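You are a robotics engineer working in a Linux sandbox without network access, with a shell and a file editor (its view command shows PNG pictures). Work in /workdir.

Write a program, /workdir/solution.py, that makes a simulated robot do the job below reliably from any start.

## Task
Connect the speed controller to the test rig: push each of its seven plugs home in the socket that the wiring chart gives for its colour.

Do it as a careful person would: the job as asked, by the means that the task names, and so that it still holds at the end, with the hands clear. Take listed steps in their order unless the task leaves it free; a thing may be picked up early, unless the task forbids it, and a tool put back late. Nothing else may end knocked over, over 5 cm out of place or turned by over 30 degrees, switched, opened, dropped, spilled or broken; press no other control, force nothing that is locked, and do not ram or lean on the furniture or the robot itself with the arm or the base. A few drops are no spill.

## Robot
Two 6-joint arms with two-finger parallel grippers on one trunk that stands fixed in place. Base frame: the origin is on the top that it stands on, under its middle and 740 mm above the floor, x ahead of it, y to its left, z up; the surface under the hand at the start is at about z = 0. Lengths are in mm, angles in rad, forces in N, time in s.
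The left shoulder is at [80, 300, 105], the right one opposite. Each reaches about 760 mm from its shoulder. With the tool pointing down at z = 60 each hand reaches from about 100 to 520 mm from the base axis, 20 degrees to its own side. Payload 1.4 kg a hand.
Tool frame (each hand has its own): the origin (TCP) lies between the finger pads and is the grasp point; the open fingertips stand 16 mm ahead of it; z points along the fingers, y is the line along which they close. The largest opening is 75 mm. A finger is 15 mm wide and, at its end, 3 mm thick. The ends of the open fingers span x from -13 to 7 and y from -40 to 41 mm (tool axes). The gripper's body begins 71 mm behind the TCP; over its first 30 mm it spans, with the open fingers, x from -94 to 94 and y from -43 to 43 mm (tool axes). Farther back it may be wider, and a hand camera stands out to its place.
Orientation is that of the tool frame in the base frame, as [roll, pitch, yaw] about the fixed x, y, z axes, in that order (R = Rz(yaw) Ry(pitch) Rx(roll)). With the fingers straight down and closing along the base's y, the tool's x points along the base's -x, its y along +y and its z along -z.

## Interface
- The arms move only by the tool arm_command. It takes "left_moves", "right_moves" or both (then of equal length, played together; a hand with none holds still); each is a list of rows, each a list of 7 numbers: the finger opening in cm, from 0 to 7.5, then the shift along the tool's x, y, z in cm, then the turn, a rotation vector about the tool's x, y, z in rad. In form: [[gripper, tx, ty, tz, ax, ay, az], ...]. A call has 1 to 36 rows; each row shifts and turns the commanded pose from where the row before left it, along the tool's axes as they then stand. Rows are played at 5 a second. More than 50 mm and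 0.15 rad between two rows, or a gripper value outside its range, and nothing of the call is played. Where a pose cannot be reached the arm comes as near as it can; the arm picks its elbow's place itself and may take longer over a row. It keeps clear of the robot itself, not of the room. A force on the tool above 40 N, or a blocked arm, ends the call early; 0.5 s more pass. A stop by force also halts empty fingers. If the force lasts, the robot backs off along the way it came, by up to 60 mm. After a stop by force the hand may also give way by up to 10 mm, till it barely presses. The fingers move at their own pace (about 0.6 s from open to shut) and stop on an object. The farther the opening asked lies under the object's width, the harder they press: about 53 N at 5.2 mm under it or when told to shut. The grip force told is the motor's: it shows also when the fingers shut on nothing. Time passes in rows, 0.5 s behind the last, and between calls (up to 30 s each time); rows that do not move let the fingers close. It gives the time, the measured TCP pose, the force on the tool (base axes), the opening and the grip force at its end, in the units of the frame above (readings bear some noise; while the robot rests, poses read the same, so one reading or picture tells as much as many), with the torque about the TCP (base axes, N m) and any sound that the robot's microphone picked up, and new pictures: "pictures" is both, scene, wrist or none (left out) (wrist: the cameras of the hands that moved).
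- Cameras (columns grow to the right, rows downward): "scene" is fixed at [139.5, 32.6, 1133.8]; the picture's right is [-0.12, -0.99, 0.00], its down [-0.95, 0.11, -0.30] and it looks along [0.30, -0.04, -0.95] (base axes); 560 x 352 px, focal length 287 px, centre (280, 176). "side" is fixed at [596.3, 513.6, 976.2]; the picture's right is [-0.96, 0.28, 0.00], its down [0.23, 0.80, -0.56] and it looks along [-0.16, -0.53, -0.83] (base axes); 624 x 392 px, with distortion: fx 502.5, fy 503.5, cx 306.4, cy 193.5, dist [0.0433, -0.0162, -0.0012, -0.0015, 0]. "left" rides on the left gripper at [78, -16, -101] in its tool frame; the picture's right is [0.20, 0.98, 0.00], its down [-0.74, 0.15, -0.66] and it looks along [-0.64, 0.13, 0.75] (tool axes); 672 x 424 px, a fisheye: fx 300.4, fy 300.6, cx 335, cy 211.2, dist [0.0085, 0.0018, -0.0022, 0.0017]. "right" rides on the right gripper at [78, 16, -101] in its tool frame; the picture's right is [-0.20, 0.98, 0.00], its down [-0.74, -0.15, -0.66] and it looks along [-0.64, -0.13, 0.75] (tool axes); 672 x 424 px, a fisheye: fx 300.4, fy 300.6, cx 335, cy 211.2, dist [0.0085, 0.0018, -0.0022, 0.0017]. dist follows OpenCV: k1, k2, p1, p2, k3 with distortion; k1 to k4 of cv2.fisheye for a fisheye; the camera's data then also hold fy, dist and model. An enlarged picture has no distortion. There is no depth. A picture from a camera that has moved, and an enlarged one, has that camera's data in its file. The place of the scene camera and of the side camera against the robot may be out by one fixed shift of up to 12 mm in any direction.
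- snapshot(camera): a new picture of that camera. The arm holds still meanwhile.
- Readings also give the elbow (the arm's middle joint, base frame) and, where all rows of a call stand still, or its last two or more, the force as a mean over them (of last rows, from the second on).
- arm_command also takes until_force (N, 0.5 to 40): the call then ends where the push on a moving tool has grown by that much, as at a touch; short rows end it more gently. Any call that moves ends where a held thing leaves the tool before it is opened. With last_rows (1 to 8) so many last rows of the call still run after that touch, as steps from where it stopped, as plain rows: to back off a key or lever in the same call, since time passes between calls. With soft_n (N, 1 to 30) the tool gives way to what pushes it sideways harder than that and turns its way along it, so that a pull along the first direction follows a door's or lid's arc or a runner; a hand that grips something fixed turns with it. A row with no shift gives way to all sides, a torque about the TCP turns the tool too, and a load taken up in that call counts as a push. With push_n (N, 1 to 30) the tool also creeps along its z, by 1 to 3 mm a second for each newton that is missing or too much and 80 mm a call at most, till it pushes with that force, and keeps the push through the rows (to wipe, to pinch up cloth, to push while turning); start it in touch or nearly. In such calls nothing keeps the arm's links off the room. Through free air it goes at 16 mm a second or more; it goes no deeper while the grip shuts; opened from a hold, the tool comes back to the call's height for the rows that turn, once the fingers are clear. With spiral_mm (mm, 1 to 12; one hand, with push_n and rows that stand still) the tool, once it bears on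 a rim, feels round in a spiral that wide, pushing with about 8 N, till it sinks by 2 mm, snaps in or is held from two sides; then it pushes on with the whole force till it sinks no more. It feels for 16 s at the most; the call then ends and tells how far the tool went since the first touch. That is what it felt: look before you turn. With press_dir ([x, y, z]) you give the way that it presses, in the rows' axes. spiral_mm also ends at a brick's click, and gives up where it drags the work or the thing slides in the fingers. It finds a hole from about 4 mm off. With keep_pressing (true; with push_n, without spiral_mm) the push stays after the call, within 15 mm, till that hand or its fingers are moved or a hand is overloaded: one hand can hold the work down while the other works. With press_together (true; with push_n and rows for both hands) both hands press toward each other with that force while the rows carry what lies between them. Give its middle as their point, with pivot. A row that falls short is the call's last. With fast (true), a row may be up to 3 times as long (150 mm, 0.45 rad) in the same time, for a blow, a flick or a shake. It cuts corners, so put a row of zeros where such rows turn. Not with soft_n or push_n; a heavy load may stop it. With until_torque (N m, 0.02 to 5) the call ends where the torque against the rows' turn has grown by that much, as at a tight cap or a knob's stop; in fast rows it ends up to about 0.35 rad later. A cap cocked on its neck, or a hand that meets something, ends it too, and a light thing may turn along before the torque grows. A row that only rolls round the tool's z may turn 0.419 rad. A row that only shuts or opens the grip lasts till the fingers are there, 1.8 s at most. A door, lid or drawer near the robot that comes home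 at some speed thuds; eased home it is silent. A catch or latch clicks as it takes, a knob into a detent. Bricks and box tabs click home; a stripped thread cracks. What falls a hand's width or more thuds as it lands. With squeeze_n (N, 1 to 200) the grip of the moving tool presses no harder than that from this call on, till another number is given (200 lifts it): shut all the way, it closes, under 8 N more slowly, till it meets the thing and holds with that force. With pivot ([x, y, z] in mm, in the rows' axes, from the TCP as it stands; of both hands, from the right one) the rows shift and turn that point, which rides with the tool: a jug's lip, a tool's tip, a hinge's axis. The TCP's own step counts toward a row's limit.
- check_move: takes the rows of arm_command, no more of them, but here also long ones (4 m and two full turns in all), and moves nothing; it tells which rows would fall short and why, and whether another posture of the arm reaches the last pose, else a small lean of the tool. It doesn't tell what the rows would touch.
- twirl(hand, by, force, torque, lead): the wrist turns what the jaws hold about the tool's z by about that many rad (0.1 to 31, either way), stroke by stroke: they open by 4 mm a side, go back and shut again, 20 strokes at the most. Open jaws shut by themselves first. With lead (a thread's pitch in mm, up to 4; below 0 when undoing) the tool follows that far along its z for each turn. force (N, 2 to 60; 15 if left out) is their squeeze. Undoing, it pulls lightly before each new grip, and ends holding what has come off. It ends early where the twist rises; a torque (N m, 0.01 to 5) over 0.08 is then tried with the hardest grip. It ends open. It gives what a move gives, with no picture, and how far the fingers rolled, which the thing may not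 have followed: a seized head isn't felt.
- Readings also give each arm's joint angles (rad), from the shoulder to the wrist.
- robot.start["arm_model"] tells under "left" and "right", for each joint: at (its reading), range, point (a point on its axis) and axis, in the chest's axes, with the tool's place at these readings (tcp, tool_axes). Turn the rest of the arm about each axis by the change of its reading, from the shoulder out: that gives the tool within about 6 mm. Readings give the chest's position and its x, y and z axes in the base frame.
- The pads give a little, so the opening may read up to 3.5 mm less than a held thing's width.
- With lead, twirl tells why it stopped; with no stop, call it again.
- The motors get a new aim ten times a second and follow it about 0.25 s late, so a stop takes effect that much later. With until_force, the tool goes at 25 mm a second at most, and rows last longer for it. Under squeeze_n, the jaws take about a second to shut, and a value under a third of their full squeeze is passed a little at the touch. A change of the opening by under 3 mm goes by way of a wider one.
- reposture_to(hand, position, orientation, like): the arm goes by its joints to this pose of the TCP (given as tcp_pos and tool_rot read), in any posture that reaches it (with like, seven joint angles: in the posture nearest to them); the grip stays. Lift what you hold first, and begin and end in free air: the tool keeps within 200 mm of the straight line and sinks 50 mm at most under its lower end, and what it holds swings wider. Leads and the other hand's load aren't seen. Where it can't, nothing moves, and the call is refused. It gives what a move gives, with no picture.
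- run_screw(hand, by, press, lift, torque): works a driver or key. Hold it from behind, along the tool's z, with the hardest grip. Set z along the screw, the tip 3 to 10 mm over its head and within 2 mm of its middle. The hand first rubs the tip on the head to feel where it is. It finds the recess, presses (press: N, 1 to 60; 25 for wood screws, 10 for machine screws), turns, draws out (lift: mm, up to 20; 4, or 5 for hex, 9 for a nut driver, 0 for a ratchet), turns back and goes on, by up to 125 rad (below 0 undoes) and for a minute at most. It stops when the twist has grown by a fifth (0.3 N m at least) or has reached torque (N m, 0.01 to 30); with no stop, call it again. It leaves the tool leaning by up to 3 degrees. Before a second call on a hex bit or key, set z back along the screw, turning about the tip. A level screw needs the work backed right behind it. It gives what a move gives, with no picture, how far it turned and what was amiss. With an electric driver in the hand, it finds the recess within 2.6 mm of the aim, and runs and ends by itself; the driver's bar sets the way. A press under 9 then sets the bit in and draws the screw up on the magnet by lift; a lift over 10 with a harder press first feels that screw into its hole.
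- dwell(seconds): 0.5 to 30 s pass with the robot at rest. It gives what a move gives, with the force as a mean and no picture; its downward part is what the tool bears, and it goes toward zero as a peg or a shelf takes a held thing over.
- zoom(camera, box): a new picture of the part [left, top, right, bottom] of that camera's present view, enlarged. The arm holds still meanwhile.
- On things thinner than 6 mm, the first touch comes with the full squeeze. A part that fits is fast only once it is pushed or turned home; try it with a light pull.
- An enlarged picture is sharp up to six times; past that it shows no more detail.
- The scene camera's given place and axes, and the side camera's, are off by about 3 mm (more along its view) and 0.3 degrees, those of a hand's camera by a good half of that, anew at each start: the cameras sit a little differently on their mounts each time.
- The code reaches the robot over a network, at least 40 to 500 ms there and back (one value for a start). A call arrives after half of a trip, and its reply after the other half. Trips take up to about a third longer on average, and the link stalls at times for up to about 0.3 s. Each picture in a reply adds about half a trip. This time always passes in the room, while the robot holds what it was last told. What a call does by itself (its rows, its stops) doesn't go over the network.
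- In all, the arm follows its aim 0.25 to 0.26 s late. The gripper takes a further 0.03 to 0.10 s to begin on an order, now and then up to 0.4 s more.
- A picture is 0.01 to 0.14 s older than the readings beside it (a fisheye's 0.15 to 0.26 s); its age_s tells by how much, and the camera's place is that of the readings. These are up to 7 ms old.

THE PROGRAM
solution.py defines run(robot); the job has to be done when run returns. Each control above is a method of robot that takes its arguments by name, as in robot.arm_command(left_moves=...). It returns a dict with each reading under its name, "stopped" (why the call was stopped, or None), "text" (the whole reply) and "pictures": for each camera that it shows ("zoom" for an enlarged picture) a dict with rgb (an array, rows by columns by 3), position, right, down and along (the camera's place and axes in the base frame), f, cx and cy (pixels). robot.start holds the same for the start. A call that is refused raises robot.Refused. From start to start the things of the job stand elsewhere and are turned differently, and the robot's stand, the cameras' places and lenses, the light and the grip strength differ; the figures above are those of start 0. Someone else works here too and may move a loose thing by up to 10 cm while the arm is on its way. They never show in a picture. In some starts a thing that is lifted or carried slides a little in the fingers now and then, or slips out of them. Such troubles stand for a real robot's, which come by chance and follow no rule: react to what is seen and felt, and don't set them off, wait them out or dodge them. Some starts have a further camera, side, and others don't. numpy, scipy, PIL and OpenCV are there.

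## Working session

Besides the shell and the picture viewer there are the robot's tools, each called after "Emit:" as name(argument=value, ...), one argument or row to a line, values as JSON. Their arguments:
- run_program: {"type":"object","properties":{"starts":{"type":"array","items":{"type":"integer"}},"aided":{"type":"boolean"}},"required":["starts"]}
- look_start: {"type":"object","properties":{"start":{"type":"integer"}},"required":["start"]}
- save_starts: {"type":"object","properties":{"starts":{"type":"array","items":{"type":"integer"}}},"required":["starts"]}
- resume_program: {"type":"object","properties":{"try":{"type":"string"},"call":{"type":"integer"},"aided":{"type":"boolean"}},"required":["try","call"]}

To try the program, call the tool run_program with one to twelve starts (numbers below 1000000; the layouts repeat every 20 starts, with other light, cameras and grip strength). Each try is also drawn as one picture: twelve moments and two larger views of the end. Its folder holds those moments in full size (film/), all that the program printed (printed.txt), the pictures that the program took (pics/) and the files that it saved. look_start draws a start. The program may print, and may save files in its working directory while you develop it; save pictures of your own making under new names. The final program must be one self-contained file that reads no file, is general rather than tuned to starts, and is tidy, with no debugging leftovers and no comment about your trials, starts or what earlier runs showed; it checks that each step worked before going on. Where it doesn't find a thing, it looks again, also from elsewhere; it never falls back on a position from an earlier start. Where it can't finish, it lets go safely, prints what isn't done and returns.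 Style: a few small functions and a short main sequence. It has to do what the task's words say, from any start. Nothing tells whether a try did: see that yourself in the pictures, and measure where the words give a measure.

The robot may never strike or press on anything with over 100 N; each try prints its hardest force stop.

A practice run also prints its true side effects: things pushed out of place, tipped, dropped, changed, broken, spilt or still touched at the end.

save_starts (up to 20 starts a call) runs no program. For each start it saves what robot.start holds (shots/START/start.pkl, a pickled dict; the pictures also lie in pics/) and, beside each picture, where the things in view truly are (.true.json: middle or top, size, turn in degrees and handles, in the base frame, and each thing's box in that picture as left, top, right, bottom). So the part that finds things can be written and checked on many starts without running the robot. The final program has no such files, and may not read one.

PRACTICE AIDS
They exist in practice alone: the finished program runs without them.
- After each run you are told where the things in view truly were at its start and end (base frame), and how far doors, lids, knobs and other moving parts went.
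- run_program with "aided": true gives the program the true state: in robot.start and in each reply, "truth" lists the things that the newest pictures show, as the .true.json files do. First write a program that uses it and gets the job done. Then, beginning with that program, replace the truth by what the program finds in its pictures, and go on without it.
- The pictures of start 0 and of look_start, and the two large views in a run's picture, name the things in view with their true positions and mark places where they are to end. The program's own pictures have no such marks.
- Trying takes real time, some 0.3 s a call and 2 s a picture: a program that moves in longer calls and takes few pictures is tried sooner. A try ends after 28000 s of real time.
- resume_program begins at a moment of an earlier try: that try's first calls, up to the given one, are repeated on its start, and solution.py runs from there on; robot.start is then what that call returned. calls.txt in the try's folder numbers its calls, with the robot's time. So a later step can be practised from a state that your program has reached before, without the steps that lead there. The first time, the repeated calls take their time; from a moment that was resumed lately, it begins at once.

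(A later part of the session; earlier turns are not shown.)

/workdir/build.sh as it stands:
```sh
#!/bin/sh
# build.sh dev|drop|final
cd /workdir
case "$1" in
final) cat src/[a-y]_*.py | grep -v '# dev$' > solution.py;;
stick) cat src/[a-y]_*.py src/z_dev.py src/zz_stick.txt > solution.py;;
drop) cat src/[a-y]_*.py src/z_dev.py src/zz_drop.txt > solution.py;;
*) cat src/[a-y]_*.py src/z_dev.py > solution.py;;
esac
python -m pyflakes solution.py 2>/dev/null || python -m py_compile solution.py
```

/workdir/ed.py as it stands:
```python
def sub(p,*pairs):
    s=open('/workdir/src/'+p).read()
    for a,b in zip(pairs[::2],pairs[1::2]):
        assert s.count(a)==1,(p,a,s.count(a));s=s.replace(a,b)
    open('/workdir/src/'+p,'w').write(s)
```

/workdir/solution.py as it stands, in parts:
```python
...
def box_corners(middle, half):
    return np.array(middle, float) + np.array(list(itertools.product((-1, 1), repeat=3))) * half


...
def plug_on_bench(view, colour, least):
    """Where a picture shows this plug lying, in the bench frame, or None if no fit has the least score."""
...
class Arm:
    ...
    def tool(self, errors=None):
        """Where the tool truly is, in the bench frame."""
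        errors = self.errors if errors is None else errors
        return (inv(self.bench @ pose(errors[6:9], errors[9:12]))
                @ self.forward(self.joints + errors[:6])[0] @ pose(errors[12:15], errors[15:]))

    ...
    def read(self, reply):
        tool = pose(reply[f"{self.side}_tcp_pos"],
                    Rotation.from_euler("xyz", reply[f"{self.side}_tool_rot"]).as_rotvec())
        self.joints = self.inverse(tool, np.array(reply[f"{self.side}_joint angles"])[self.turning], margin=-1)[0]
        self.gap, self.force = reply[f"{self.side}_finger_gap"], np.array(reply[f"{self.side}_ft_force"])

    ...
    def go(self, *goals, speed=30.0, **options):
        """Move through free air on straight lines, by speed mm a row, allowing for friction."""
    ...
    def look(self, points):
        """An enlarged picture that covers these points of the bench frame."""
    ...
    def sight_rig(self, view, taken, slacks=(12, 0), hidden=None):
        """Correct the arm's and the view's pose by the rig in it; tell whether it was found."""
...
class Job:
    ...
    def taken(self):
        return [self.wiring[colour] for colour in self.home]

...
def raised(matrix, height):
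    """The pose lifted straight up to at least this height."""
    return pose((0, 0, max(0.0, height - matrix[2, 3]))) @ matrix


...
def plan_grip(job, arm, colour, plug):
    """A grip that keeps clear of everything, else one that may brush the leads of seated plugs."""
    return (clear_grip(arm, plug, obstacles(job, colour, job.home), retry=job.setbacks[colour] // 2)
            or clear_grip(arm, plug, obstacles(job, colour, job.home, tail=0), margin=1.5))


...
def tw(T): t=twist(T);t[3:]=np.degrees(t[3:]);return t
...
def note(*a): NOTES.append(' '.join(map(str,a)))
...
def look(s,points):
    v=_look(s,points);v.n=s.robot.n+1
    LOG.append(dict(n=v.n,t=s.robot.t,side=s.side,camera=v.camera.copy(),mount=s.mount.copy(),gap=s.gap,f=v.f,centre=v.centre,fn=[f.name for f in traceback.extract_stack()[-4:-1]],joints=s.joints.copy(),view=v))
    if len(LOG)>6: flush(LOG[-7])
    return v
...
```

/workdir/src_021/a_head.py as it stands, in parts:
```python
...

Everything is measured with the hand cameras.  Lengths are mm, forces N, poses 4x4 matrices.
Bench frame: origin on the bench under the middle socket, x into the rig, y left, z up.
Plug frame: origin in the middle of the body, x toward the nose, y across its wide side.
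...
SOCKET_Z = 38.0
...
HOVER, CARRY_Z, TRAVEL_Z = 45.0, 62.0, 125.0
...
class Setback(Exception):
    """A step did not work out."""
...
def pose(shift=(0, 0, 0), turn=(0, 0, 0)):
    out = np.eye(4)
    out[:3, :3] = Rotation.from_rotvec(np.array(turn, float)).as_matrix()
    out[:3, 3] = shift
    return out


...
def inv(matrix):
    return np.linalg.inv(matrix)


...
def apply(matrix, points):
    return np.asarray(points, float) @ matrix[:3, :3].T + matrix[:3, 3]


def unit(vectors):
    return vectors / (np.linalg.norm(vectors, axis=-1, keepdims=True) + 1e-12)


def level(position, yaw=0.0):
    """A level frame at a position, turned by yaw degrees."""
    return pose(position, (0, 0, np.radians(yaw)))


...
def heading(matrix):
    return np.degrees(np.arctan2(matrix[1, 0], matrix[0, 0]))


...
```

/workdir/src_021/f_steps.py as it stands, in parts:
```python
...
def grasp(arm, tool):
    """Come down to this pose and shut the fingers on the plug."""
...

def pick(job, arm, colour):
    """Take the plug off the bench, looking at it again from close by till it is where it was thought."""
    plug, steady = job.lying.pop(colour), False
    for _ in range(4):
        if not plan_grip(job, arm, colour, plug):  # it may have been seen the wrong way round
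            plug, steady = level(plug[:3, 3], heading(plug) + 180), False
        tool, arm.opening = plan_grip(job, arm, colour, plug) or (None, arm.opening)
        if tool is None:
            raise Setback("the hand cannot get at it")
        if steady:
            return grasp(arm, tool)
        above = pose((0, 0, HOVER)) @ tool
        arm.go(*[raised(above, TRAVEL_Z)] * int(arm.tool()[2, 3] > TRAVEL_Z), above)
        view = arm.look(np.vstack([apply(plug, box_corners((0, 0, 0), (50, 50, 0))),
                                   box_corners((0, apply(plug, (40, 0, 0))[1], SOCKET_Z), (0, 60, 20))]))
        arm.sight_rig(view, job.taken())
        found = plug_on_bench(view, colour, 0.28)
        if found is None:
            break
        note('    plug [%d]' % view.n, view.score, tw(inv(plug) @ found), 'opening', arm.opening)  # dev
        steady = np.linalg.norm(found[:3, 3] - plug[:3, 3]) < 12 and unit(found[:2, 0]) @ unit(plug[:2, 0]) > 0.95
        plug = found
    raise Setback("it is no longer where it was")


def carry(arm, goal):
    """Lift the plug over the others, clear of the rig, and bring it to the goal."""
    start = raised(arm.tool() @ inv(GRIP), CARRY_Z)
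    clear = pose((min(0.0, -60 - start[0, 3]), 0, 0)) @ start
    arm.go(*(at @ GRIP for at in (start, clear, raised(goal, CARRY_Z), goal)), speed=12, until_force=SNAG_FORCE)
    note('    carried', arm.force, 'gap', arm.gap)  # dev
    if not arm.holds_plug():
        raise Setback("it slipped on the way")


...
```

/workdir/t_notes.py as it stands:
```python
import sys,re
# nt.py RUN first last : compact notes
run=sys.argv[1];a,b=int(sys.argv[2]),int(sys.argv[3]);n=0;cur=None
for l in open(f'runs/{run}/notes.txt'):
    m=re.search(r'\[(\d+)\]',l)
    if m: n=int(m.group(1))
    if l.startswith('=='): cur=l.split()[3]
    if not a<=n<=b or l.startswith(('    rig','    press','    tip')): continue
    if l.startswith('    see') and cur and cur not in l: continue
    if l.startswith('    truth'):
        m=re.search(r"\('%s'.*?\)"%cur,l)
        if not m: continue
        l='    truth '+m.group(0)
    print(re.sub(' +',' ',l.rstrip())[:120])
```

Emit:
run_program(
  starts=[0,4,5,11,12,13,16,19],
  aided=true,
)

```text
start 0: the program ran to its end; ended at 744 s after 409 calls; force stops 0; side effects: none; picture: runs/022_start0/film.png
truly, at the start (base frame, mm): green loom lead middle [304.0, -110.0, 4.0]; green loom plug middle [338.0, -46.0, 8.0], turned 3.0 degrees; purple loom lead middle [333.0, -127.0, 4.0]; purple loom plug middle [435.0, -69.0, 8.0], turned 1.0 degrees; yellow loom lead middle [260.0, -160.0, 4.0]; yellow loom plug middle [373.0, -212.0, 8.0], turned -86.0 degrees; orange loom lead middle [255.0, -187.0, 4.0]; orange loom plug middle [388.0, -254.0, 8.0], turned -92.0 degrees; blue loom lead middle [311.0, 144.0, 4.0]; blue loom plug middle [342.0, 63.0, 8.0], turned 180.0 degrees; red loom lead middle [298.0, 185.0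, 4.0]; red loom plug middle [378.0, 117.0, 8.0], turned -178.0 degrees; white loom lead middle [272.0, 217.0, 4.0]; white loom plug middle [417.0, 267.0, 8.0], turned -87.0 degrees; scrap tray middle [335.0, 480.0, 13.0], turned -93.0 degrees; brass thumb nut middle [285.0, 662.0, 110.0], turned -90.0 degrees
truly, at the end (base frame, mm): green loom lead middle [360.0, -84.0, 14.0]; green loom plug middle [483.0, -55.0, 38.0], turned -89.0 degrees; purple loom lead middle [328.0, -152.0, 11.0]; purple loom plug middle [483.0, -205.0, 38.0], turned -90.0 degrees; yellow loom lead middle [334.0, -125.0, 14.0]; yellow loom plug middle [483.0, -130.0, 38.0], turned -90.0 degrees; orange loom lead middle [353.0, -16.0, 17.0]; orange loom plug middle [483.0, 95.0, 38.0], turned -90.0 degrees; blue loom lead middle [349.0, 153.0, 16.0]; blue loom plug middle [483.0, 170.0, 38.0], turned -89.0 degrees; red loom lead middle [381.0, 111.0, 21.0]; red loom plug middle [483.0, 20.0, 38.0], turned -91.0 degrees; white loom lead middle [314.0, 205.0, 11.0]; white loom plug middle [483.0, 245.0, 38.0], turned -90.0 degrees; scrap tray middle [335.0, 480.0, 13.0], turned -93.0 degrees; brass thumb nut middle [285.0, 662.0, 110.0], turned -90.0 degrees
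blue plug: the left arm was stopped: dropped on purpose
blue plug: the hand cannot get at it
blue plug: the hand cannot get at it
green plug: the right arm was stopped: dropped on purpose
red plug: it does not sit well in the fingers
blue plug: the left arm was stopped: stopped in row 2 (left hand): the arm was blocked; the commanded pose is now the measured one
All seven plugs are home.
elbow room 69 b(r)bbbp(y)pggywrroobb cpu 110 s, robot 744 s, calls 409, pictures 105

start 4: the program ran to its end; ended at 495 s after 294 calls; force stops 0; side effects: none; picture: runs/022_start4/film.png
truly, at the start (base frame, mm): green loom lead middle [329.0, -86.0, 4.0]; green loom plug middle [372.0, 4.0, 8.0], turned -4.0 degrees; purple loom lead middle [314.0, -150.0, 4.0]; purple loom plug middle [399.0, -119.0, 8.0], turned 5.0 degrees; yellow loom lead middle [288.0, -157.0, 4.0]; yellow loom plug middle [420.0, -215.0, 8.0], turned -96.0 degrees; orange loom lead middle [256.0, -189.0, 4.0]; orange loom plug middle [387.0, -257.0, 8.0], turned -88.0 degrees; blue loom lead middle [308.0, 161.0, 4.0]; blue loom plug middle [364.0, 106.0, 8.0], turned -177.0 degrees; red loom lead middle [332.0, 179.0, 4.0]; red loom plug middle [433.0, 114.0, 8.0], turned 176.0 degrees; white loom lead middle [274.0, 221.0, 4.0]; white loom plug middle [419.0, 280.0, 8.0], turned -91.0 degrees; scrap tray middle [335.0, 480.0, 13.0], turned -93.0 degrees; motor leaflet middle [589.0, 700.0, 133.0], turned -90.0 degrees
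truly, at the end (base frame, mm): green loom lead middle [358.0, -82.0, 14.0]; green loom plug middle [483.0, -55.0, 38.0], turned -90.0 degrees; purple loom lead middle [330.0, -156.0, 11.0]; purple loom plug middle [483.0, -205.0, 38.0], turned -90.0 degrees; yellow loom lead middle [332.0, -124.0, 15.0]; yellow loom plug middle [483.0, -130.0, 38.0], turned -90.0 degrees; orange loom lead middle [349.0, -15.0, 12.0]; orange loom plug middle [483.0, 95.0, 38.0], turned -90.0 degrees; blue loom lead middle [347.0, 159.0, 15.0]; blue loom plug middle [483.0, 170.0, 38.0], turned -91.0 degrees; red loom lead middle [350.0, 108.0, 9.0]; red loom plug middle [483.0, 20.0, 38.0], turned -90.0 degrees; white loom lead middle [316.0, 205.0, 11.0]; white loom plug middle [483.0, 245.0, 38.0], turned -89.0 degrees; scrap tray middle [335.0, 480.0, 13.0], turned -93.0 degrees
red plug: the left arm was stopped: dropped on purpose
red plug: the left arm was stopped: dropped on purpose
All seven plugs are home.
elbow room 72 gbrrrp(y)pywoo cpu 64 s, robot 495 s, calls 294, pictures 75

start 5: the program ran to its end; ended at 508 s after 295 calls; force stops 0; side effects: none; picture: runs/022_start5/film.png
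truly, at the start (base frame, mm): green loom lead middle [225.0, -83.0, 4.0]; green loom plug middle [257.0, 11.0, 8.0], turned -4.0 degrees; purple loom lead middle [212.0, -151.0, 4.0]; purple loom plug middle [297.0, -123.0, 8.0], turned 4.0 degrees; yellow loom lead middle [192.0, -160.0, 4.0]; yellow loom plug middle [325.0, -227.0, 8.0], turned -91.0 degrees; orange loom lead middle [161.0, -190.0, 4.0]; orange loom plug middle [296.0, -265.0, 8.0], turned -89.0 degrees; blue loom lead middle [209.0, 153.0, 4.0]; blue loom plug middle [247.0, 85.0, 8.0], turned 175.0 degrees; red loom lead middle [210.0, 197.0, 4.0]; red loom plug middle [293.0, 151.0, 8.0], turned 174.0 degrees; white loom lead middle [186.0, 231.0, 4.0]; white loom plug middle [332.0, 326.0, 8.0], turned -91.0 degrees; scrap tray middle [235.0, 480.0, 13.0], turned -93.0 degrees; motor leaflet middle [489.0, 700.0, 133.0], turned -90.0 degrees
truly, at the end (base frame, mm): green loom lead middle [257.0, -83.0, 14.0]; green loom plug middle [383.0, -55.0, 38.0], turned -89.0 degrees; purple loom lead middle [230.0, -156.0, 11.0]; purple loom plug middle [383.0, -205.0, 38.0], turned -90.0 degrees; yellow loom lead middle [231.0, -124.0, 15.0]; yellow loom plug middle [383.0, -130.0, 38.0], turned -90.0 degrees; orange loom lead middle [247.0, -14.0, 11.0]; orange loom plug middle [383.0, 95.0, 37.0], turned -90.0 degrees; blue loom lead middle [247.0, 159.0, 15.0]; blue loom plug middle [383.0, 170.0, 38.0], turned -90.0 degrees; red loom lead middle [252.0, 108.0, 10.0]; red loom plug middle [383.0, 20.0, 38.0], turned -89.0 degrees; white loom lead middle [214.0, 204.0, 10.0]; white loom plug middle [383.0, 245.0, 38.0], turned -90.0 degrees; scrap tray middle [235.0, 480.0, 13.0], turned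 -93.0 degrees; brass thumb nut middle [185.0, 662.0, 110.0], turned -90.0 degrees
red plug: the left arm was stopped: dropped on purpose
blue plug: the left arm was stopped: dropped on purpose
All seven plugs are home.
elbow room 63 gb(r)bbrp(y)pyow cpu 68 s, robot 508 s, calls 295, pictures 76

start 11: the program ran to its end; ended at 518 s after 298 calls; force stops 0; side effects: none; picture: runs/022_start11/film.png
truly, at the start (base frame, mm): green loom lead middle [321.0, -101.0, 4.0]; green loom plug middle [370.0, -25.0, 8.0], turned -4.0 degrees; purple loom lead middle [305.0, -149.0, 4.0]; purple loom plug middle [379.0, -113.0, 8.0], turned 8.0 degrees; yellow loom lead middle [262.0, -162.0, 4.0]; yellow loom plug middle [374.0, -223.0, 8.0], turned -92.0 degrees; orange loom lead middle [291.0, -193.0, 6.0]; orange loom plug middle [437.0, -297.0, 8.0], turned -94.0 degrees; blue loom lead middle [317.0, 135.0, 4.0]; blue loom plug middle [345.0, 45.0, 8.0], turned -179.0 degrees; red loom lead middle [342.0, 178.0, 4.0]; red loom plug middle [450.0, 116.0, 8.0], turned 177.0 degrees; white loom lead middle [290.0, 218.0, 4.0]; white loom plug middle [446.0, 267.0, 8.0], turned -97.0 degrees; scrap tray middle [335.0, 480.0, 13.0], turned -93.0 degrees; motor leaflet middle [589.0, 700.0, 133.0], turned -90.0 degrees
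truly, at the end (base frame, mm): green loom lead middle [359.0, -83.0, 14.0]; green loom plug middle [483.0, -55.0, 38.0], turned -89.0 degrees; purple loom lead middle [331.0, -157.0, 11.0]; purple loom plug middle [483.0, -205.0, 38.0], turned -89.0 degrees; yellow loom lead middle [335.0, -125.0, 12.0]; yellow loom plug middle [483.0, -130.0, 38.0], turned -90.0 degrees; orange loom lead middle [351.0, -15.0, 12.0]; orange loom plug middle [483.0, 95.0, 38.0], turned -89.0 degrees; blue loom lead middle [346.0, 159.0, 15.0]; blue loom plug middle [483.0, 170.0, 38.0], turned -91.0 degrees; red loom lead middle [350.0, 109.0, 8.0]; red loom plug middle [482.0, 20.0, 38.0], turned -91.0 degrees; white loom lead middle [314.0, 205.0, 11.0]; white loom plug middle [483.0, 245.0, 38.0], turned -90.0 degrees; scrap tray middle [335.0, 480.0, 13.0], turned -93.0 degrees
green plug: the right arm was stopped: dropped on purpose
orange plug: the left arm was stopped: dropped on purpose
All seven plugs are home.
elbow room 95 brp(y)pggywooo cpu 71 s, robot 518 s, calls 298, pictures 79

start 12: the program ran to its end; ended at 540 s after 332 calls; force stops 0; side effects: none; picture: runs/022_start12/film.png
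truly, at the start (base frame, mm): green loom lead middle [301.0, -110.0, 4.0]; green loom plug middle [335.0, -45.0, 8.0], turned 3.0 degrees; purple loom lead middle [309.0, -143.0, 4.0]; purple loom plug middle [391.0, -97.0, 8.0], turned -1.0 degrees; yellow loom lead middle [296.0, -153.0, 4.0]; yellow loom plug middle [435.0, -202.0, 8.0], turned -91.0 degrees; orange loom lead middle [241.0, -190.0, 4.0]; orange loom plug middle [360.0, -263.0, 8.0], turned -83.0 degrees; blue loom lead middle [306.0, 136.0, 4.0]; blue loom plug middle [327.0, 48.0, 8.0], turned -176.0 degrees; red loom lead middle [297.0, 192.0, 4.0]; red loom plug middle [380.0, 137.0, 8.0], turned -179.0 degrees; white loom lead middle [272.0, 214.0, 4.0]; white loom plug middle [416.0, 254.0, 8.0], turned -88.0 degrees; scrap tray middle [335.0, 480.0, 13.0], turned -93.0 degrees; brass thumb nut middle [285.0, 662.0, 110.0], turned -90.0 degrees
truly, at the end (base frame, mm): green loom lead middle [360.0, -83.0, 14.0]; green loom plug middle [483.0, -55.0, 38.0], turned -89.0 degrees; purple loom lead middle [329.0, -156.0, 12.0]; purple loom plug middle [483.0, -205.0, 38.0], turned -89.0 degrees; yellow loom lead middle [330.0, -124.0, 15.0]; yellow loom plug middle [483.0, -130.0, 38.0], turned -90.0 degrees; orange loom lead middle [347.0, -15.0, 12.0]; orange loom plug middle [483.0, 95.0, 38.0], turned -90.0 degrees; blue loom lead middle [346.0, 158.0, 15.0]; blue loom plug middle [483.0, 170.0, 38.0], turned -90.0 degrees; red loom lead middle [351.0, 109.0, 10.0]; red loom plug middle [483.0, 20.0, 38.0], turned -90.0 degrees; white loom lead middle [317.0, 206.0, 11.0]; white loom plug middle [483.0, 245.0, 38.0], turned -90.0 degrees; scrap tray middle [335.0, 480.0, 13.0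], turned -93.0 degrees; brass thumb nut middle [285.0, 662.0, 110.0], turned -90.0 degrees
white plug: the left arm was stopped: dropped on purpose
white plug: the left arm was stopped: dropped on purpose
All seven plugs are home.
elbow room 99 b(r)brp(y)pgywwwoo cpu 69 s, robot 540 s, calls 332, pictures 78

start 13: the program ran to its end; ended at 596 s after 324 calls; force stops 0; side effects: none; picture: runs/022_start13/film.png
truly, at the start (base frame, mm): green loom lead middle [332.0, -89.0, 4.0]; green loom plug middle [385.0, -2.0, 8.0], turned -8.0 degrees; purple loom lead middle [308.0, -146.0, 4.0]; purple loom plug middle [396.0, -105.0, 8.0], turned -6.0 degrees; yellow loom lead middle [291.0, -160.0, 4.0]; yellow loom plug middle [424.0, -223.0, 8.0], turned -85.0 degrees; orange loom lead middle [255.0, -193.0, 4.0]; orange loom plug middle [383.0, -279.0, 8.0], turned -94.0 degrees; blue loom lead middle [326.0, 145.0, 4.0]; blue loom plug middle [388.0, 71.0, 8.0], turned -179.0 degrees; red loom lead middle [307.0, 197.0, 4.0]; red loom plug middle [390.0, 152.0, 8.0], turned 176.0 degrees; white loom lead middle [265.0, 220.0, 4.0]; white loom plug middle [405.0, 279.0, 8.0], turned -84.0 degrees; scrap tray middle [335.0, 480.0, 13.0], turned -93.0 degrees; brass thumb nut middle [285.0, 662.0, 110.0], turned -90.0 degrees
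truly, at the end (base frame, mm): green loom lead middle [358.0, -83.0, 14.0]; green loom plug middle [483.0, -55.0, 38.0], turned -90.0 degrees; purple loom lead middle [330.0, -156.0, 12.0]; purple loom plug middle [483.0, -205.0, 38.0], turned -90.0 degrees; yellow loom lead middle [330.0, -123.0, 15.0]; yellow loom plug middle [483.0, -130.0, 38.0], turned -90.0 degrees; orange loom lead middle [349.0, -15.0, 12.0]; orange loom plug middle [483.0, 95.0, 38.0], turned -90.0 degrees; blue loom lead middle [346.0, 158.0, 15.0]; blue loom plug middle [483.0, 170.0, 38.0], turned -91.0 degrees; red loom lead middle [351.0, 109.0, 10.0]; red loom plug middle [483.0, 20.0, 38.0], turned -90.0 degrees; white loom lead middle [317.0, 206.0, 11.0]; white loom plug middle [483.0, 245.0, 38.0], turned -90.0 degrees; scrap tray middle [335.0, 480.0, 13.0], turned -93.0 degrees; brass thumb nut middle [285.0, 662.0, 110.0], turned -90.0 degrees
blue plug: the left arm was stopped: dropped on purpose
blue plug: the left arm was stopped: dropped on purpose
All seven plugs are home.
elbow room 76 b(r)bbbp(y)pgrywoo cpu 69 s, robot 596 s, calls 324, pictures 81

start 16: the program ran to its end; ended at 712 s after 367 calls; force stops 0; side effects: none; picture: runs/022_start16/film.png
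truly, at the start (base frame, mm): green loom lead middle [312.0, -103.0, 4.0]; green loom plug middle [353.0, -27.0, 8.0], turned -4.0 degrees; purple loom lead middle [328.0, -149.0, 4.0]; purple loom plug middle [430.0, -123.0, 8.0], turned -2.0 degrees; yellow loom lead middle [267.0, -159.0, 4.0]; yellow loom plug middle [385.0, -218.0, 8.0], turned -94.0 degrees; orange loom lead middle [252.0, -191.0, 4.0]; orange loom plug middle [379.0, -271.0, 8.0], turned -91.0 degrees; blue loom lead middle [319.0, 138.0, 4.0]; blue loom plug middle [356.0, 51.0, 8.0], turned 180.0 degrees; red loom lead middle [303.0, 196.0, 4.0]; red loom plug middle [399.0, 149.0, 8.0], turned -173.0 degrees; white loom lead middle [267.0, 232.0, 4.0]; white loom plug middle [402.0, 319.0, 8.0], turned -98.0 degrees; scrap tray middle [335.0, 480.0, 13.0], turned -93.0 degrees; brass thumb nut middle [285.0, 662.0, 110.0], turned -90.0 degrees
truly, at the end (base frame, mm): green loom lead middle [360.0, -83.0, 14.0]; green loom plug middle [483.0, -55.0, 38.0], turned -90.0 degrees; purple loom lead middle [331.0, -156.0, 10.0]; purple loom plug middle [483.0, -205.0, 38.0], turned -90.0 degrees; yellow loom lead middle [333.0, -125.0, 15.0]; yellow loom plug middle [483.0, -130.0, 38.0], turned -90.0 degrees; orange loom lead middle [349.0, -15.0, 12.0]; orange loom plug middle [483.0, 95.0, 38.0], turned -89.0 degrees; blue loom lead middle [345.0, 158.0, 15.0]; blue loom plug middle [483.0, 170.0, 38.0], turned -90.0 degrees; red loom lead middle [351.0, 109.0, 10.0]; red loom plug middle [483.0, 20.0, 38.0], turned -90.0 degrees; white loom lead middle [314.0, 205.0, 11.0]; white loom plug middle [483.0, 245.0, 38.0], turned -90.0 degrees; scrap tray middle [335.0, 480.0, 13.0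], turned -93.0 degrees; brass thumb nut middle [285.0, 662.0, 110.0], turned -90.0 degrees
blue plug: the left arm was stopped: dropped on purpose
blue plug: it does not sit well in the fingers
blue plug: the hand cannot get at it
All seven plugs are home.
elbow room 86 b(r)bbbgp(y)pywroo(b)ob cpu 89 s, robot 712 s, calls 367, pictures 88

start 19: the program ran to its end; ended at 508 s after 282 calls; force stops 0; side effects: none; picture: runs/022_start19/film.png
truly, at the start (base frame, mm): green loom lead middle [319.0, -143.0, 4.0]; green loom plug middle [360.0, -58.0, 8.0], turned -7.0 degrees; purple loom lead middle [345.0, -170.0, 4.0]; purple loom plug middle [453.0, -104.0, 8.0], turned -7.0 degrees; yellow loom lead middle [299.0, -211.0, 4.0]; yellow loom plug middle [434.0, -282.0, 8.0], turned -94.0 degrees; orange loom lead middle [261.0, -249.0, 4.0]; orange loom plug middle [386.0, -356.0, 8.0], turned -87.0 degrees; blue loom lead middle [314.0, 110.0, 4.0]; blue loom plug middle [373.0, 53.0, 8.0], turned -177.0 degrees; red loom lead middle [318.0, 145.0, 4.0]; red loom plug middle [413.0, 102.0, 8.0], turned 175.0 degrees; white loom lead middle [253.0, 178.0, 4.0]; white loom plug middle [384.0, 256.0, 8.0], turned -91.0 degrees; scrap tray middle [335.0, 430.0, 13.0], turned -93.0 degrees; brass thumb nut middle [285.0, 612.0, 110.0], turned -90.0 degrees
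truly, at the end (base frame, mm): green loom lead middle [358.0, -133.0, 14.0]; green loom plug middle [483.0, -105.0, 38.0], turned -90.0 degrees; purple loom lead middle [330.0, -205.0, 11.0]; purple loom plug middle [483.0, -255.0, 38.0], turned -90.0 degrees; yellow loom lead middle [331.0, -174.0, 15.0]; yellow loom plug middle [483.0, -180.0, 38.0], turned -90.0 degrees; orange loom lead middle [346.0, -63.0, 12.0]; orange loom plug middle [483.0, 45.0, 38.0], turned -90.0 degrees; blue loom lead middle [347.0, 109.0, 15.0]; blue loom plug middle [483.0, 120.0, 38.0], turned -90.0 degrees; red loom lead middle [350.0, 59.0, 10.0]; red loom plug middle [483.0, -30.0, 38.0], turned -90.0 degrees; white loom lead middle [316.0, 155.0, 11.0]; white loom plug middle [483.0, 195.0, 38.0], turned -90.0 degrees; scrap tray middle [335.0, 430.0, 13.0], turned -93.0 degrees; brass thumb nut middle [285.0, 612.0, 110.0], turned -90.0 degrees
purple plug: the right arm was stopped: dropped on purpose
purple plug: the right arm was stopped: dropped on purpose
All seven plugs are home.
elbow room 115 p(y)ppgpb(r)brywo cpu 74 s, robot 508 s, calls 282, pictures 75
```

```bash
cd /workdir && python t_notes.py 022_start0 45 100; echo ...; python t_notes.py 022_start0 315 385; echo; echo START16; python t_notes.py 022_start16 45 110;  python t_notes.py 022_start16 270 345
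```

```text
 see [47] red 0.84 [-97.8 71. 8. 0. -87.8]
== blue subject blue left blockers []
 see [49] blue 0.85 [-147. 49. 8.1 -0. -89.8]
 plug [51] 0.84 [ 1. -0.4 0. -0.3 0.2 -0.9] opening 36
 closed 20.0 [ 0.1 0.7 -0.3 -0.1 -0.3 0.1]
!! DROP at [-95.4 99. 61. -42.6]
!! blue the left arm was stopped: dropped on purpose
 see [61] blue 0.71 [-81.9 103.2 8. -0. -46.4]
 truth ('blue', [-86, 66, 14], -135.0, 88, [3.0, 25.0])
== blue subject blue left blockers []
 see [63] blue 0.73 [-82. 102.7 8. -0. -47.6]
 truth ('blue', [-86, 66, 14], -135.0, 88, [3.0, 25.0])
 plug [65] 0.37 [ 3.1 -4.3 -0.2 -0. 0. 10.8] opening 36
!! blue the hand cannot get at it
 see [69] blue 0.72 [-81.9 102.5 8. -0. -47.5]
 truth ('blue', [-86, 66, 14], -135.0, 88, [3.0, 25.0])
== blue subject blue left blockers []
 see [71] blue 0.79 [-82. 102.2 8. -0. -47.6]
 truth ('blue', [-86, 66, 14], -135.0, 88, [3.0, 25.0])
 plug [73] 0.39 [ 3.8 -4.1 -0.1 -0. 0.1 9.1] opening 36
!! blue the hand cannot get at it
 see [77] blue 0.75 [-82.1 102.5 8. -0. -47.6]
 truth ('blue', [-86, 66, 14], -135.0, 88, [3.0, 25.0])
== purple subject yellow right blockers ['yellow']
 see [80] yellow 0.49 [-121.7 -231.3 8. -0. 4.2]
 truth ('yellow', [-120, -251, 8], -86.0, 90, [0.0, 16.0])
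 spot [-145 -240 8] wish [-121.7 -232.1] room [[27.9 27.6 27. 24.3]]
 plug [82] 0.64 [ 0.9 -1.4 0.1 0.4 0.6 2.6] opening 36
 closed 20.2 [-1.1 0.5 0. -0.1 -0.1 -0.3]
 carried [1.4 1.2 0.7] gap 20.2
 see [91] yellow 0.5 [-148.8 -239.7 8.1 0.1 4.3]
 truth ('yellow', [-147, -259, 8], -85.0, 90, [0.0, 16.0])
== purple subject purple right blockers []
 see [93] purple 0.85 [-54. -95.2 7.9 0.1 92.2]
 truth ('purple', [-54, -110, 8], 1.0, 90, [0.0, 16.0])
 plug [95] 0.73 [ 1.8 1.4 -0.1 0.2 0.5 -0.5] opening 36
 closed 20.2 [ 0.6 -0.2 -0.8 0.1 0.1 0.1]
 carried [0.4 0.1 0.1] gap 19.7
...
 in hand [317] 0.98/0.64 [-1.6 -0.1 -4. 2.5] gap 20.3
 in hand [321] 0.97/0.60 [-1.6 -0.1 -4.1 2.7] gap 20.3
 *[326] 621s stopped in row 2 (left hand): the arm was blocked; the commanded pose is now the measured one
!! blue the left arm was stopped: stopped in row 2 (left hand): the arm was blocked; the commanded pose is now the measu
 carried [ 0.4 -0.7 0.4] gap 20.0
 see [333] blue 0.78 [-82.9 93.6 7.9 0. -51.2]
 truth ('blue', [-82, 57, 8], -142.0, 90, [0.0, 16.0])
== blue subject blue left blockers []
 see [335] blue 0.77 [-82.7 94. 7.9 0. -51.2]
 truth ('blue', [-82, 57, 8], -142.0, 90, [0.0, 16.0])
 plug [337] 0.8 [ 0.3 -1. 0.1 0.2 0.3 0. ] opening 36
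 closed 20.2 [-1.5 0.2 -0.5 -0. -0.1 0.2]
 carried [ 0.3 -0.7 1. ] gap 20.2
 in hand [345] 0.91/0.69 [-0.8 0.3 -3.4 2.4] gap 20.2
 in hand [349] 0.93/0.76 [-1.3 0.2 -3. 1.6] gap 20.1
 in hand [360] 0.92/0.76 [-0.8 0.1 -3.3 1.7] gap 19.9
 in hand [364] 0.95/0.71 [-1. 0.1 -3.5 2.7] gap 19.9
 *[373] 689s heard: snap
 check [382] purple 0.69/1.00 [-0.1 0.1 0. ]
 check [384] yellow 0.97/1.00 [-0.2 0.1 0. ]

START16
 see [48] red 0.84 [-89.5 73. 8. -0.1 -91.2]
== blue subject blue left blockers []
 see [50] blue 0.87 [-134.1 37. 8.1 0. -89.9]
 plug [52] 0.84 [ 0.9 -0.2 -0.1 -0.3 0.3 -0.5] opening 36
 closed 20.0 [ 0.3 -0.7 -0.4 -0.1 0.1 -0.2]
!! DROP at [-68.7 124.9 57.8 -18.7]
!! blue the left arm was stopped: dropped on purpose
 see [63] blue 0.6 [-71.9 105.8 7.9 0. -43.4]
 truth ('blue', [-70, 89, 8], -134.0, 89, [0.0, 16.0])
== blue subject blue left blockers []
 see [65] blue 0.63 [-71.6 105.8 7.8 0.1 -42.3]
 truth ('blue', [-70, 89, 8], -134.0, 89, [0.0, 16.0])
 plug [67] 0.66 [ 0.3 -0.6 0. -0.1 -0. -1.8] opening 36
 closed 20.3 [-3. 1.4 -3.3 -0.6 -0.6 0.2]
 carried [0.2 0.3 0.9] gap 20.0
 in hand [76] 0.91/0.62 [-3.5 0.3 -7.7 3.1] gap 20.0
!! blue it does not sit well in the fingers
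!! DROP at [-71.5 108.2 32.8 -42.7]
 see [84] blue 0.61 [-72.2 104.5 7.8 0.1 -39.3]
 truth ('blue', [-70, 88, 8], -130.0, 88, [0.0, 17.0])
== blue subject blue left blockers []
 see [86] blue 0.63 [-72.3 104.5 7.9 0.1 -39.8]
 truth ('blue', [-70, 88, 8], -130.0, 88, [0.0, 17.0])
!! blue the hand cannot get at it
 see [90] blue 0.64 [-71.9 104.5 7.9 0.1 -39.2]
 truth ('blue', [-70, 88, 8], -130.0, 88, [0.0, 17.0])
== green subject green right blockers []
 see [93] green 0.86 [-136.6 -53.7 7.9 -0.1 85.4]
 truth ('green', [-137, -59, 8], -4.0, 90, [0.0, 16.0])
 plug [95] 0.69 [ 1.7 0.7 -0.2 0.1 0.2 -0.6] opening 36
 closed 20.1 [ 0.2 -0. -0.1 -0.1 0.1 -0.1]
 carried [-0.3 -0.4 0.7] gap 20.1
 in hand [102] 0.68/0.80 [ 0.2 -0.1 1.2 0.8] gap 20.1
 in hand [106] 0.70/0.67 [-0.2 -0.1 1.4 0.4] gap 20.1
 see [276] orange 0.8 [-107.6 -0.2 8. 0.1 43.4]
 truth ('orange', [-106, -7, 8], -46.0, 90, [0.0, 16.0])
== orange subject blue left blockers ['blue']
 see [279] blue 0.76 [-74.9 84.7 7.9 0. -48. ]
 truth ('blue', [-75, 68, 8], -139.0, 90, [0.0, 16.0])
 spot [-85 120 8] wish [-74.9 84.8] room [[28.8 30.4 31.1 24.3]]
 plug [281] 0.73 [ 0.7 -0. -0.2 -0.2 0.7 -0.4] opening 36
 closed 20.4 [-1.4 -0.2 -1.9 -0.2 -0.3 -0.3]
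 carried [ 0.4 -0.1 -0.2] gap 20.2
 see [291] blue 0.76 [-81.5 121.9 7.9 0.1 -41.4]
 truth ('blue', [-80, 107, 8], -133.0, 90, [0.0, 16.0])
== orange subject orange left blockers []
 see [293] orange 0.87 [-107.7 -0.4 8.1 0. 44.1]
 truth ('orange', [-109, -7, 8], -46.0, 90, [0.0, 16.0])
 plug [295] 0.7 [ 0.5 1.1 -0.3 -0.2 0.4 -0. ] opening 36
 closed 20.1 [-0. 1.6 0.5 -0.2 -0.1 0.2]
 carried [0.6 0. 0.1] gap 20.1
 in hand [302] 1.15/0.87 [-0.3 0.3 0.1 1.2] gap 20.1
 in hand [306] 1.14/0.74 [-1.4 0.1 0.6 1.2] gap 20.1
 *[315] 627s heard: snap
== blue subject blue left blockers []
 see [323] blue 0.77 [-81.4 121.8 7.9 0.1 -41. ]
 truth ('blue', [-80, 107, 8], -133.0, 90, [0.0, 16.0])
 plug [325] 0.71 [ 0.6 -0. -0.3 -0.2 0.6 -1.2] opening 36
 closed 20.0 [-2.2 1.1 -2. 0.3 -0. 0. ]
 carried [-0.9 0.6 -0.4] gap 20.0
 in hand [331] 0.94/0.56 [-1.4 -0. -3.6 1.4] gap 20.0
 in hand [335] 0.96/0.82 [-0.5 0.1 -3.9 0.7] gap 20.0
 *[345] 674s heard: snap
```

```bash
cd /workdir && ./build.sh final && wc -l solution.py && grep -n "note(\|# dev\|view\.n\b\|pickle\|open(\|truth\|\.score\|start [0-9]\|trial\|earlier" solution.py; awk 'length>120{print FILENAME": "FNR": "length}' solution.py; python - <<'E'
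import ast,re,collections
src=open('solution.py').read();t=ast.parse(src)
names=collections.Counter(re.findall(r'[A-Za-z_]\w*',src))
for n in ast.walk(t):
    if isinstance(n,(ast.FunctionDef,ast.ClassDef)) and names[n.name]<2: print('unused def',n.name)
    if isinstance(n,ast.Name) and isinstance(n.ctx,ast.Store) and names[n.id]<2: print('unused',n.id)
    if isinstance(n,ast.Attribute) and isinstance(n.ctx,ast.Store) and names[n.attr]<2: print('unused attr',n.attr)
for f in ast.walk(t):
    if isinstance(f,ast.FunctionDef):
        st={n.id for n in ast.walk(f) if isinstance(n,ast.Name) and isinstance(n.ctx,ast.Store)}|{a.arg for a in f.args.args}
        ld={n.id for n in ast.walk(f) if isinstance(n,ast.Name) and isinstance(n.ctx,ast.Load)}
        if st-ld-{'_','self'}: print(f.name,st-ld-{'_','self'})
L=sorted((f.end_lineno-f.lineno+1,f.name) for f in ast.walk(t) if isinstance(f,ast.FunctionDef));print(len(L),L[-8:])
print([m.start() for m in re.finditer(r'\n\n\n\n',src)], [src[m.start():m.end()+30] for m in re.finditer(r'[^\n]\n\n(def |class |# ---)',src)])
E
```

```text
1297 solution.py
unused def run
116 [(21, 'rig_model'), (22, 'fit_rig'), (22, 'pick'), (24, 'plug_outline'), (25, 'search_rig'), (28, 'free_spot'), (32, 'match'), (34, 'fit_edges')]
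[18033] ['s\n\ndef pose(shift=(0, 0, 0), turn=(0,', 'e\n\n# ---------------------------------', 'g\n\ndef hand_parts(gap):\n    """Point ', 'g\n\ndef rectangle(middle, first, secon', 's\n\ndef box_corners(middle, half):\n   ', 't\n\ndef reading_plane(middle, down):\n ', 'a\n\ndef camera_pose(picture):\n    axes', 'g\n\nclass Job:\n    """The arms, the wiri', 'd\n\ndef take_turn(job, arm):\n    """Le', 'g\n\ndef measure_grip(arm, grip):\n    "', 'b\n\ndef survey(job):\n    """Find the r']
```

```bash
cd /workdir && python - <<'E'
from ed import sub
s=open('src/f_steps.py').read()
a=s.index('def pick(job');b=s.index('def carry(arm')
new='''def look_closely(job, arm, colour, plug, tool):
    """Hover over this grip and see where the plug lies now."""
    above = pose((0, 0, HOVER)) @ tool
    arm.go(raised(arm.tool(), TRAVEL_Z), raised(above, TRAVEL_Z), above)
    view = arm.look(np.vstack([apply(plug, box_corners((0, 0, 0), (50, 50, 0))),
                               box_corners((0, apply(plug, (40, 0, 0))[1], SOCKET_Z), (0, 60, 20))]))
    arm.sight_rig(view, job.taken())
    found = plug_on_bench(view, colour, 0.28)
    if found is None:
        raise Setback("it is no longer where it was")
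    note('    plug [%d]' % view.n, view.score, tw(inv(plug) @ found), 'opening', arm.opening)  # dev
    return found


def pick(job, arm, colour):
    """Take the plug off the bench, looking at it again from close by till it is where it was thought."""
    plug, steady = job.lying.pop(colour), False
    for _ in range(4):
        grip = plan_grip(job, arm, colour, plug)
        if grip is None:  # it may have been seen the wrong way round
            plug, steady = level(plug[:3, 3], heading(plug) + 180), False
            grip = plan_grip(job, arm, colour, plug)
        if grip is None:
            break
        tool, arm.opening = grip
        if steady:
            return grasp(arm, tool)
        found = look_closely(job, arm, colour, plug, tool)
        steady = np.linalg.norm(found[:3, 3] - plug[:3, 3]) < 12 and unit(found[:2, 0]) @ unit(plug[:2, 0]) > 0.95
        plug = found
    raise Setback("the hand cannot get at it")


'''
open('src/f_steps.py','w').write(s[:a]+new+s[b:])
import glob
for f in sorted(glob.glob('src/[b-y]_*.py')):
    t=open(f).read();open(f,'w').write('\n\n'+t.strip('\n')+'\n')
t=open('src/a_head.py').read();open('src/a_head.py','w').write(t.strip('\n')+'\n')
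sub('a_head.py','''Everything is measured with the hand cameras.  Lengths are mm, forces N, poses 4x4 matrices.
''','''The hand cameras find the rig, read the chart and the labels, and find the plugs.  Each plug is
taken from behind, measured in the fingers, eased into its socket, pushed till it snaps and tried
with a light pull.  At the end every socket is looked at once more.

Lengths are mm, forces N, poses 4x4 matrices.
''')
E
./build.sh final; python - <<'E'
import re
src=open('/workdir/solution.py').read()
print(re.findall(r'\n\n\n\n',src), [src[m.start():m.end()+30] for m in re.finditer(r'[^\n]\n\n# ---',src)])
E
sed -n 1,66p solution.py; md5sum solution.py
```

```text
[] []
"""Plug the speed controller's seven leads into the test rig, as the wiring chart says.

The hand cameras find the rig, read the chart and the labels, and find the plugs.  Each plug is
taken from behind, measured in the fingers, eased into its socket, pushed till it snaps and tried
with a light pull.  At the end every socket is looked at once more.

Lengths are mm, forces N, poses 4x4 matrices.
Bench frame: origin on the bench under the middle socket, x into the rig, y left, z up.
Plug frame: origin in the middle of the body, x toward the nose, y across its wide side.
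"""
import contextlib
import functools
import itertools
import re

import cv2
import numpy as np
from scipy.spatial.transform import Rotation

# The rig: a row of framed sockets in its front face, and a label on top over each.
SOCKET_Y = 75.0 * np.arange(-3, 4)
SOCKET_Z = 38.0
FRAME_HALF, HOLE_HALF = (13.6, 11.15), (7.6, 4.6)
RIG_TOP, RIG_FOOT, RIG_HALF, RIG_DEPTH = 70.0, 1.3, 270.0, 45.0
LABEL_HALF, LABEL_X = 34.15, (4.9, 31.9)
CHART_GUESS = (250, 0, 330)  # on the wall behind the rig
CONTROLLER, CONTROLLER_HALF = (-230.0, 0.0, 17.0), (40.0, 55.0, 17.0)  # bolted down; the leads start here
SIDE_WALL = -500.0

# A plug: body and nose as rounded boxes (middle, half sizes, edge radius).
BODY = (np.zeros(3), np.array([13.0, 10.5, 8.0]), 1.5)
NOSE = (np.array([18.0, 0.0, 0.0]), np.array([7.0, 7.25, 4.4]), 1.5)
RELIEF = (np.array([-17.0, 0.0, 0.0]), np.array([4.0, 3.5, 3.5]), 0.0)
RESTS = ((0.0, 8.0, 1.0), (0.26, 10.8, 0.85))  # dip, height, likelihood: flat, or its tail propped by the lead
BODY_FRONT, NOSE_TIP, SLEEVE_RADIUS = 13.0, 25.0, 4.5
HUES = {"red": 1.0, "orange": 20.0, "yellow": 46.0, "green": 133.0, "blue": 223.0, "purple": 269.0}
SATURATIONS = {"red": 0.76, "orange": 0.8, "yellow": 0.84, "green": 0.56, "blue": 0.68, "purple": 0.56}
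COLOURS = (*HUES, "white")

# The hand, in the tool frame.  A finger's y counts outward from its pad.
FINGER = np.array([[7, 0, 16], [7, 2, 16], [-5, 0, 16], [-5, 2, 16], [7, 7, -17], [-27, 0, -7],
                   [-27, 6, -7], [7, 15, -35], [7, 23, -52], [7, 23, -68], [7, 0, -68],
                   [-49, 0, -30], [-49, 13, -30], [-90, 0, -50], [-90, 23, -52]], float)
FINGER_END = np.array([[x, y, 0] for x in (0, -12) for y in (-1, 1)]  # from the tip's corner
                      + [[x, y, -9] for x in (0, -20) for y in (-1, 2.2)], float)
PALM = np.array(list(itertools.product((-94, 12), (-43, 43), (-101, -61))), float)
JOINT_STIFFNESS = np.array([80.0, 80.0, 80.0, 10.0, 10.0, 10.0])  # N m / rad
LEAN_LIMIT = -0.7  # rad; an upper arm that leans back farther swings its elbow into the side wall
ARM_REACH = 535.0  # farther from its shoulder, the arm is too stretched to push straight
ARM_ROOM = 210.0  # nearer to it, the hand's camera comes close to the arm's base
JOINT_SLACK = np.array([3.0, 4.0, 3.0, 4.0, 4.0, 4.0]) * 1e-3  # rad that friction holds back

# Handling.
TAIL = 19.0  # the sleeve and the stiff first stretch of the lead
HOVER, CARRY_Z, TRAVEL_Z = 45.0, 62.0, 125.0
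GAP_HELD = (18.5, 22.0)
HOME_GAP = 1.6  # a plug that stands out farther is not home
LEAD_ROOM = 40.0
MOST_STEPS = 30
SNAG_FORCE, PULL_FORCE, PUSH_FORCES = 10.0, 4.0, (15.0, 18.0, 21.0)


class Setback(Exception):
    """A step did not work out."""


4c0435eb86c2b21a2ec1ef16e3424f31  solution.py
```

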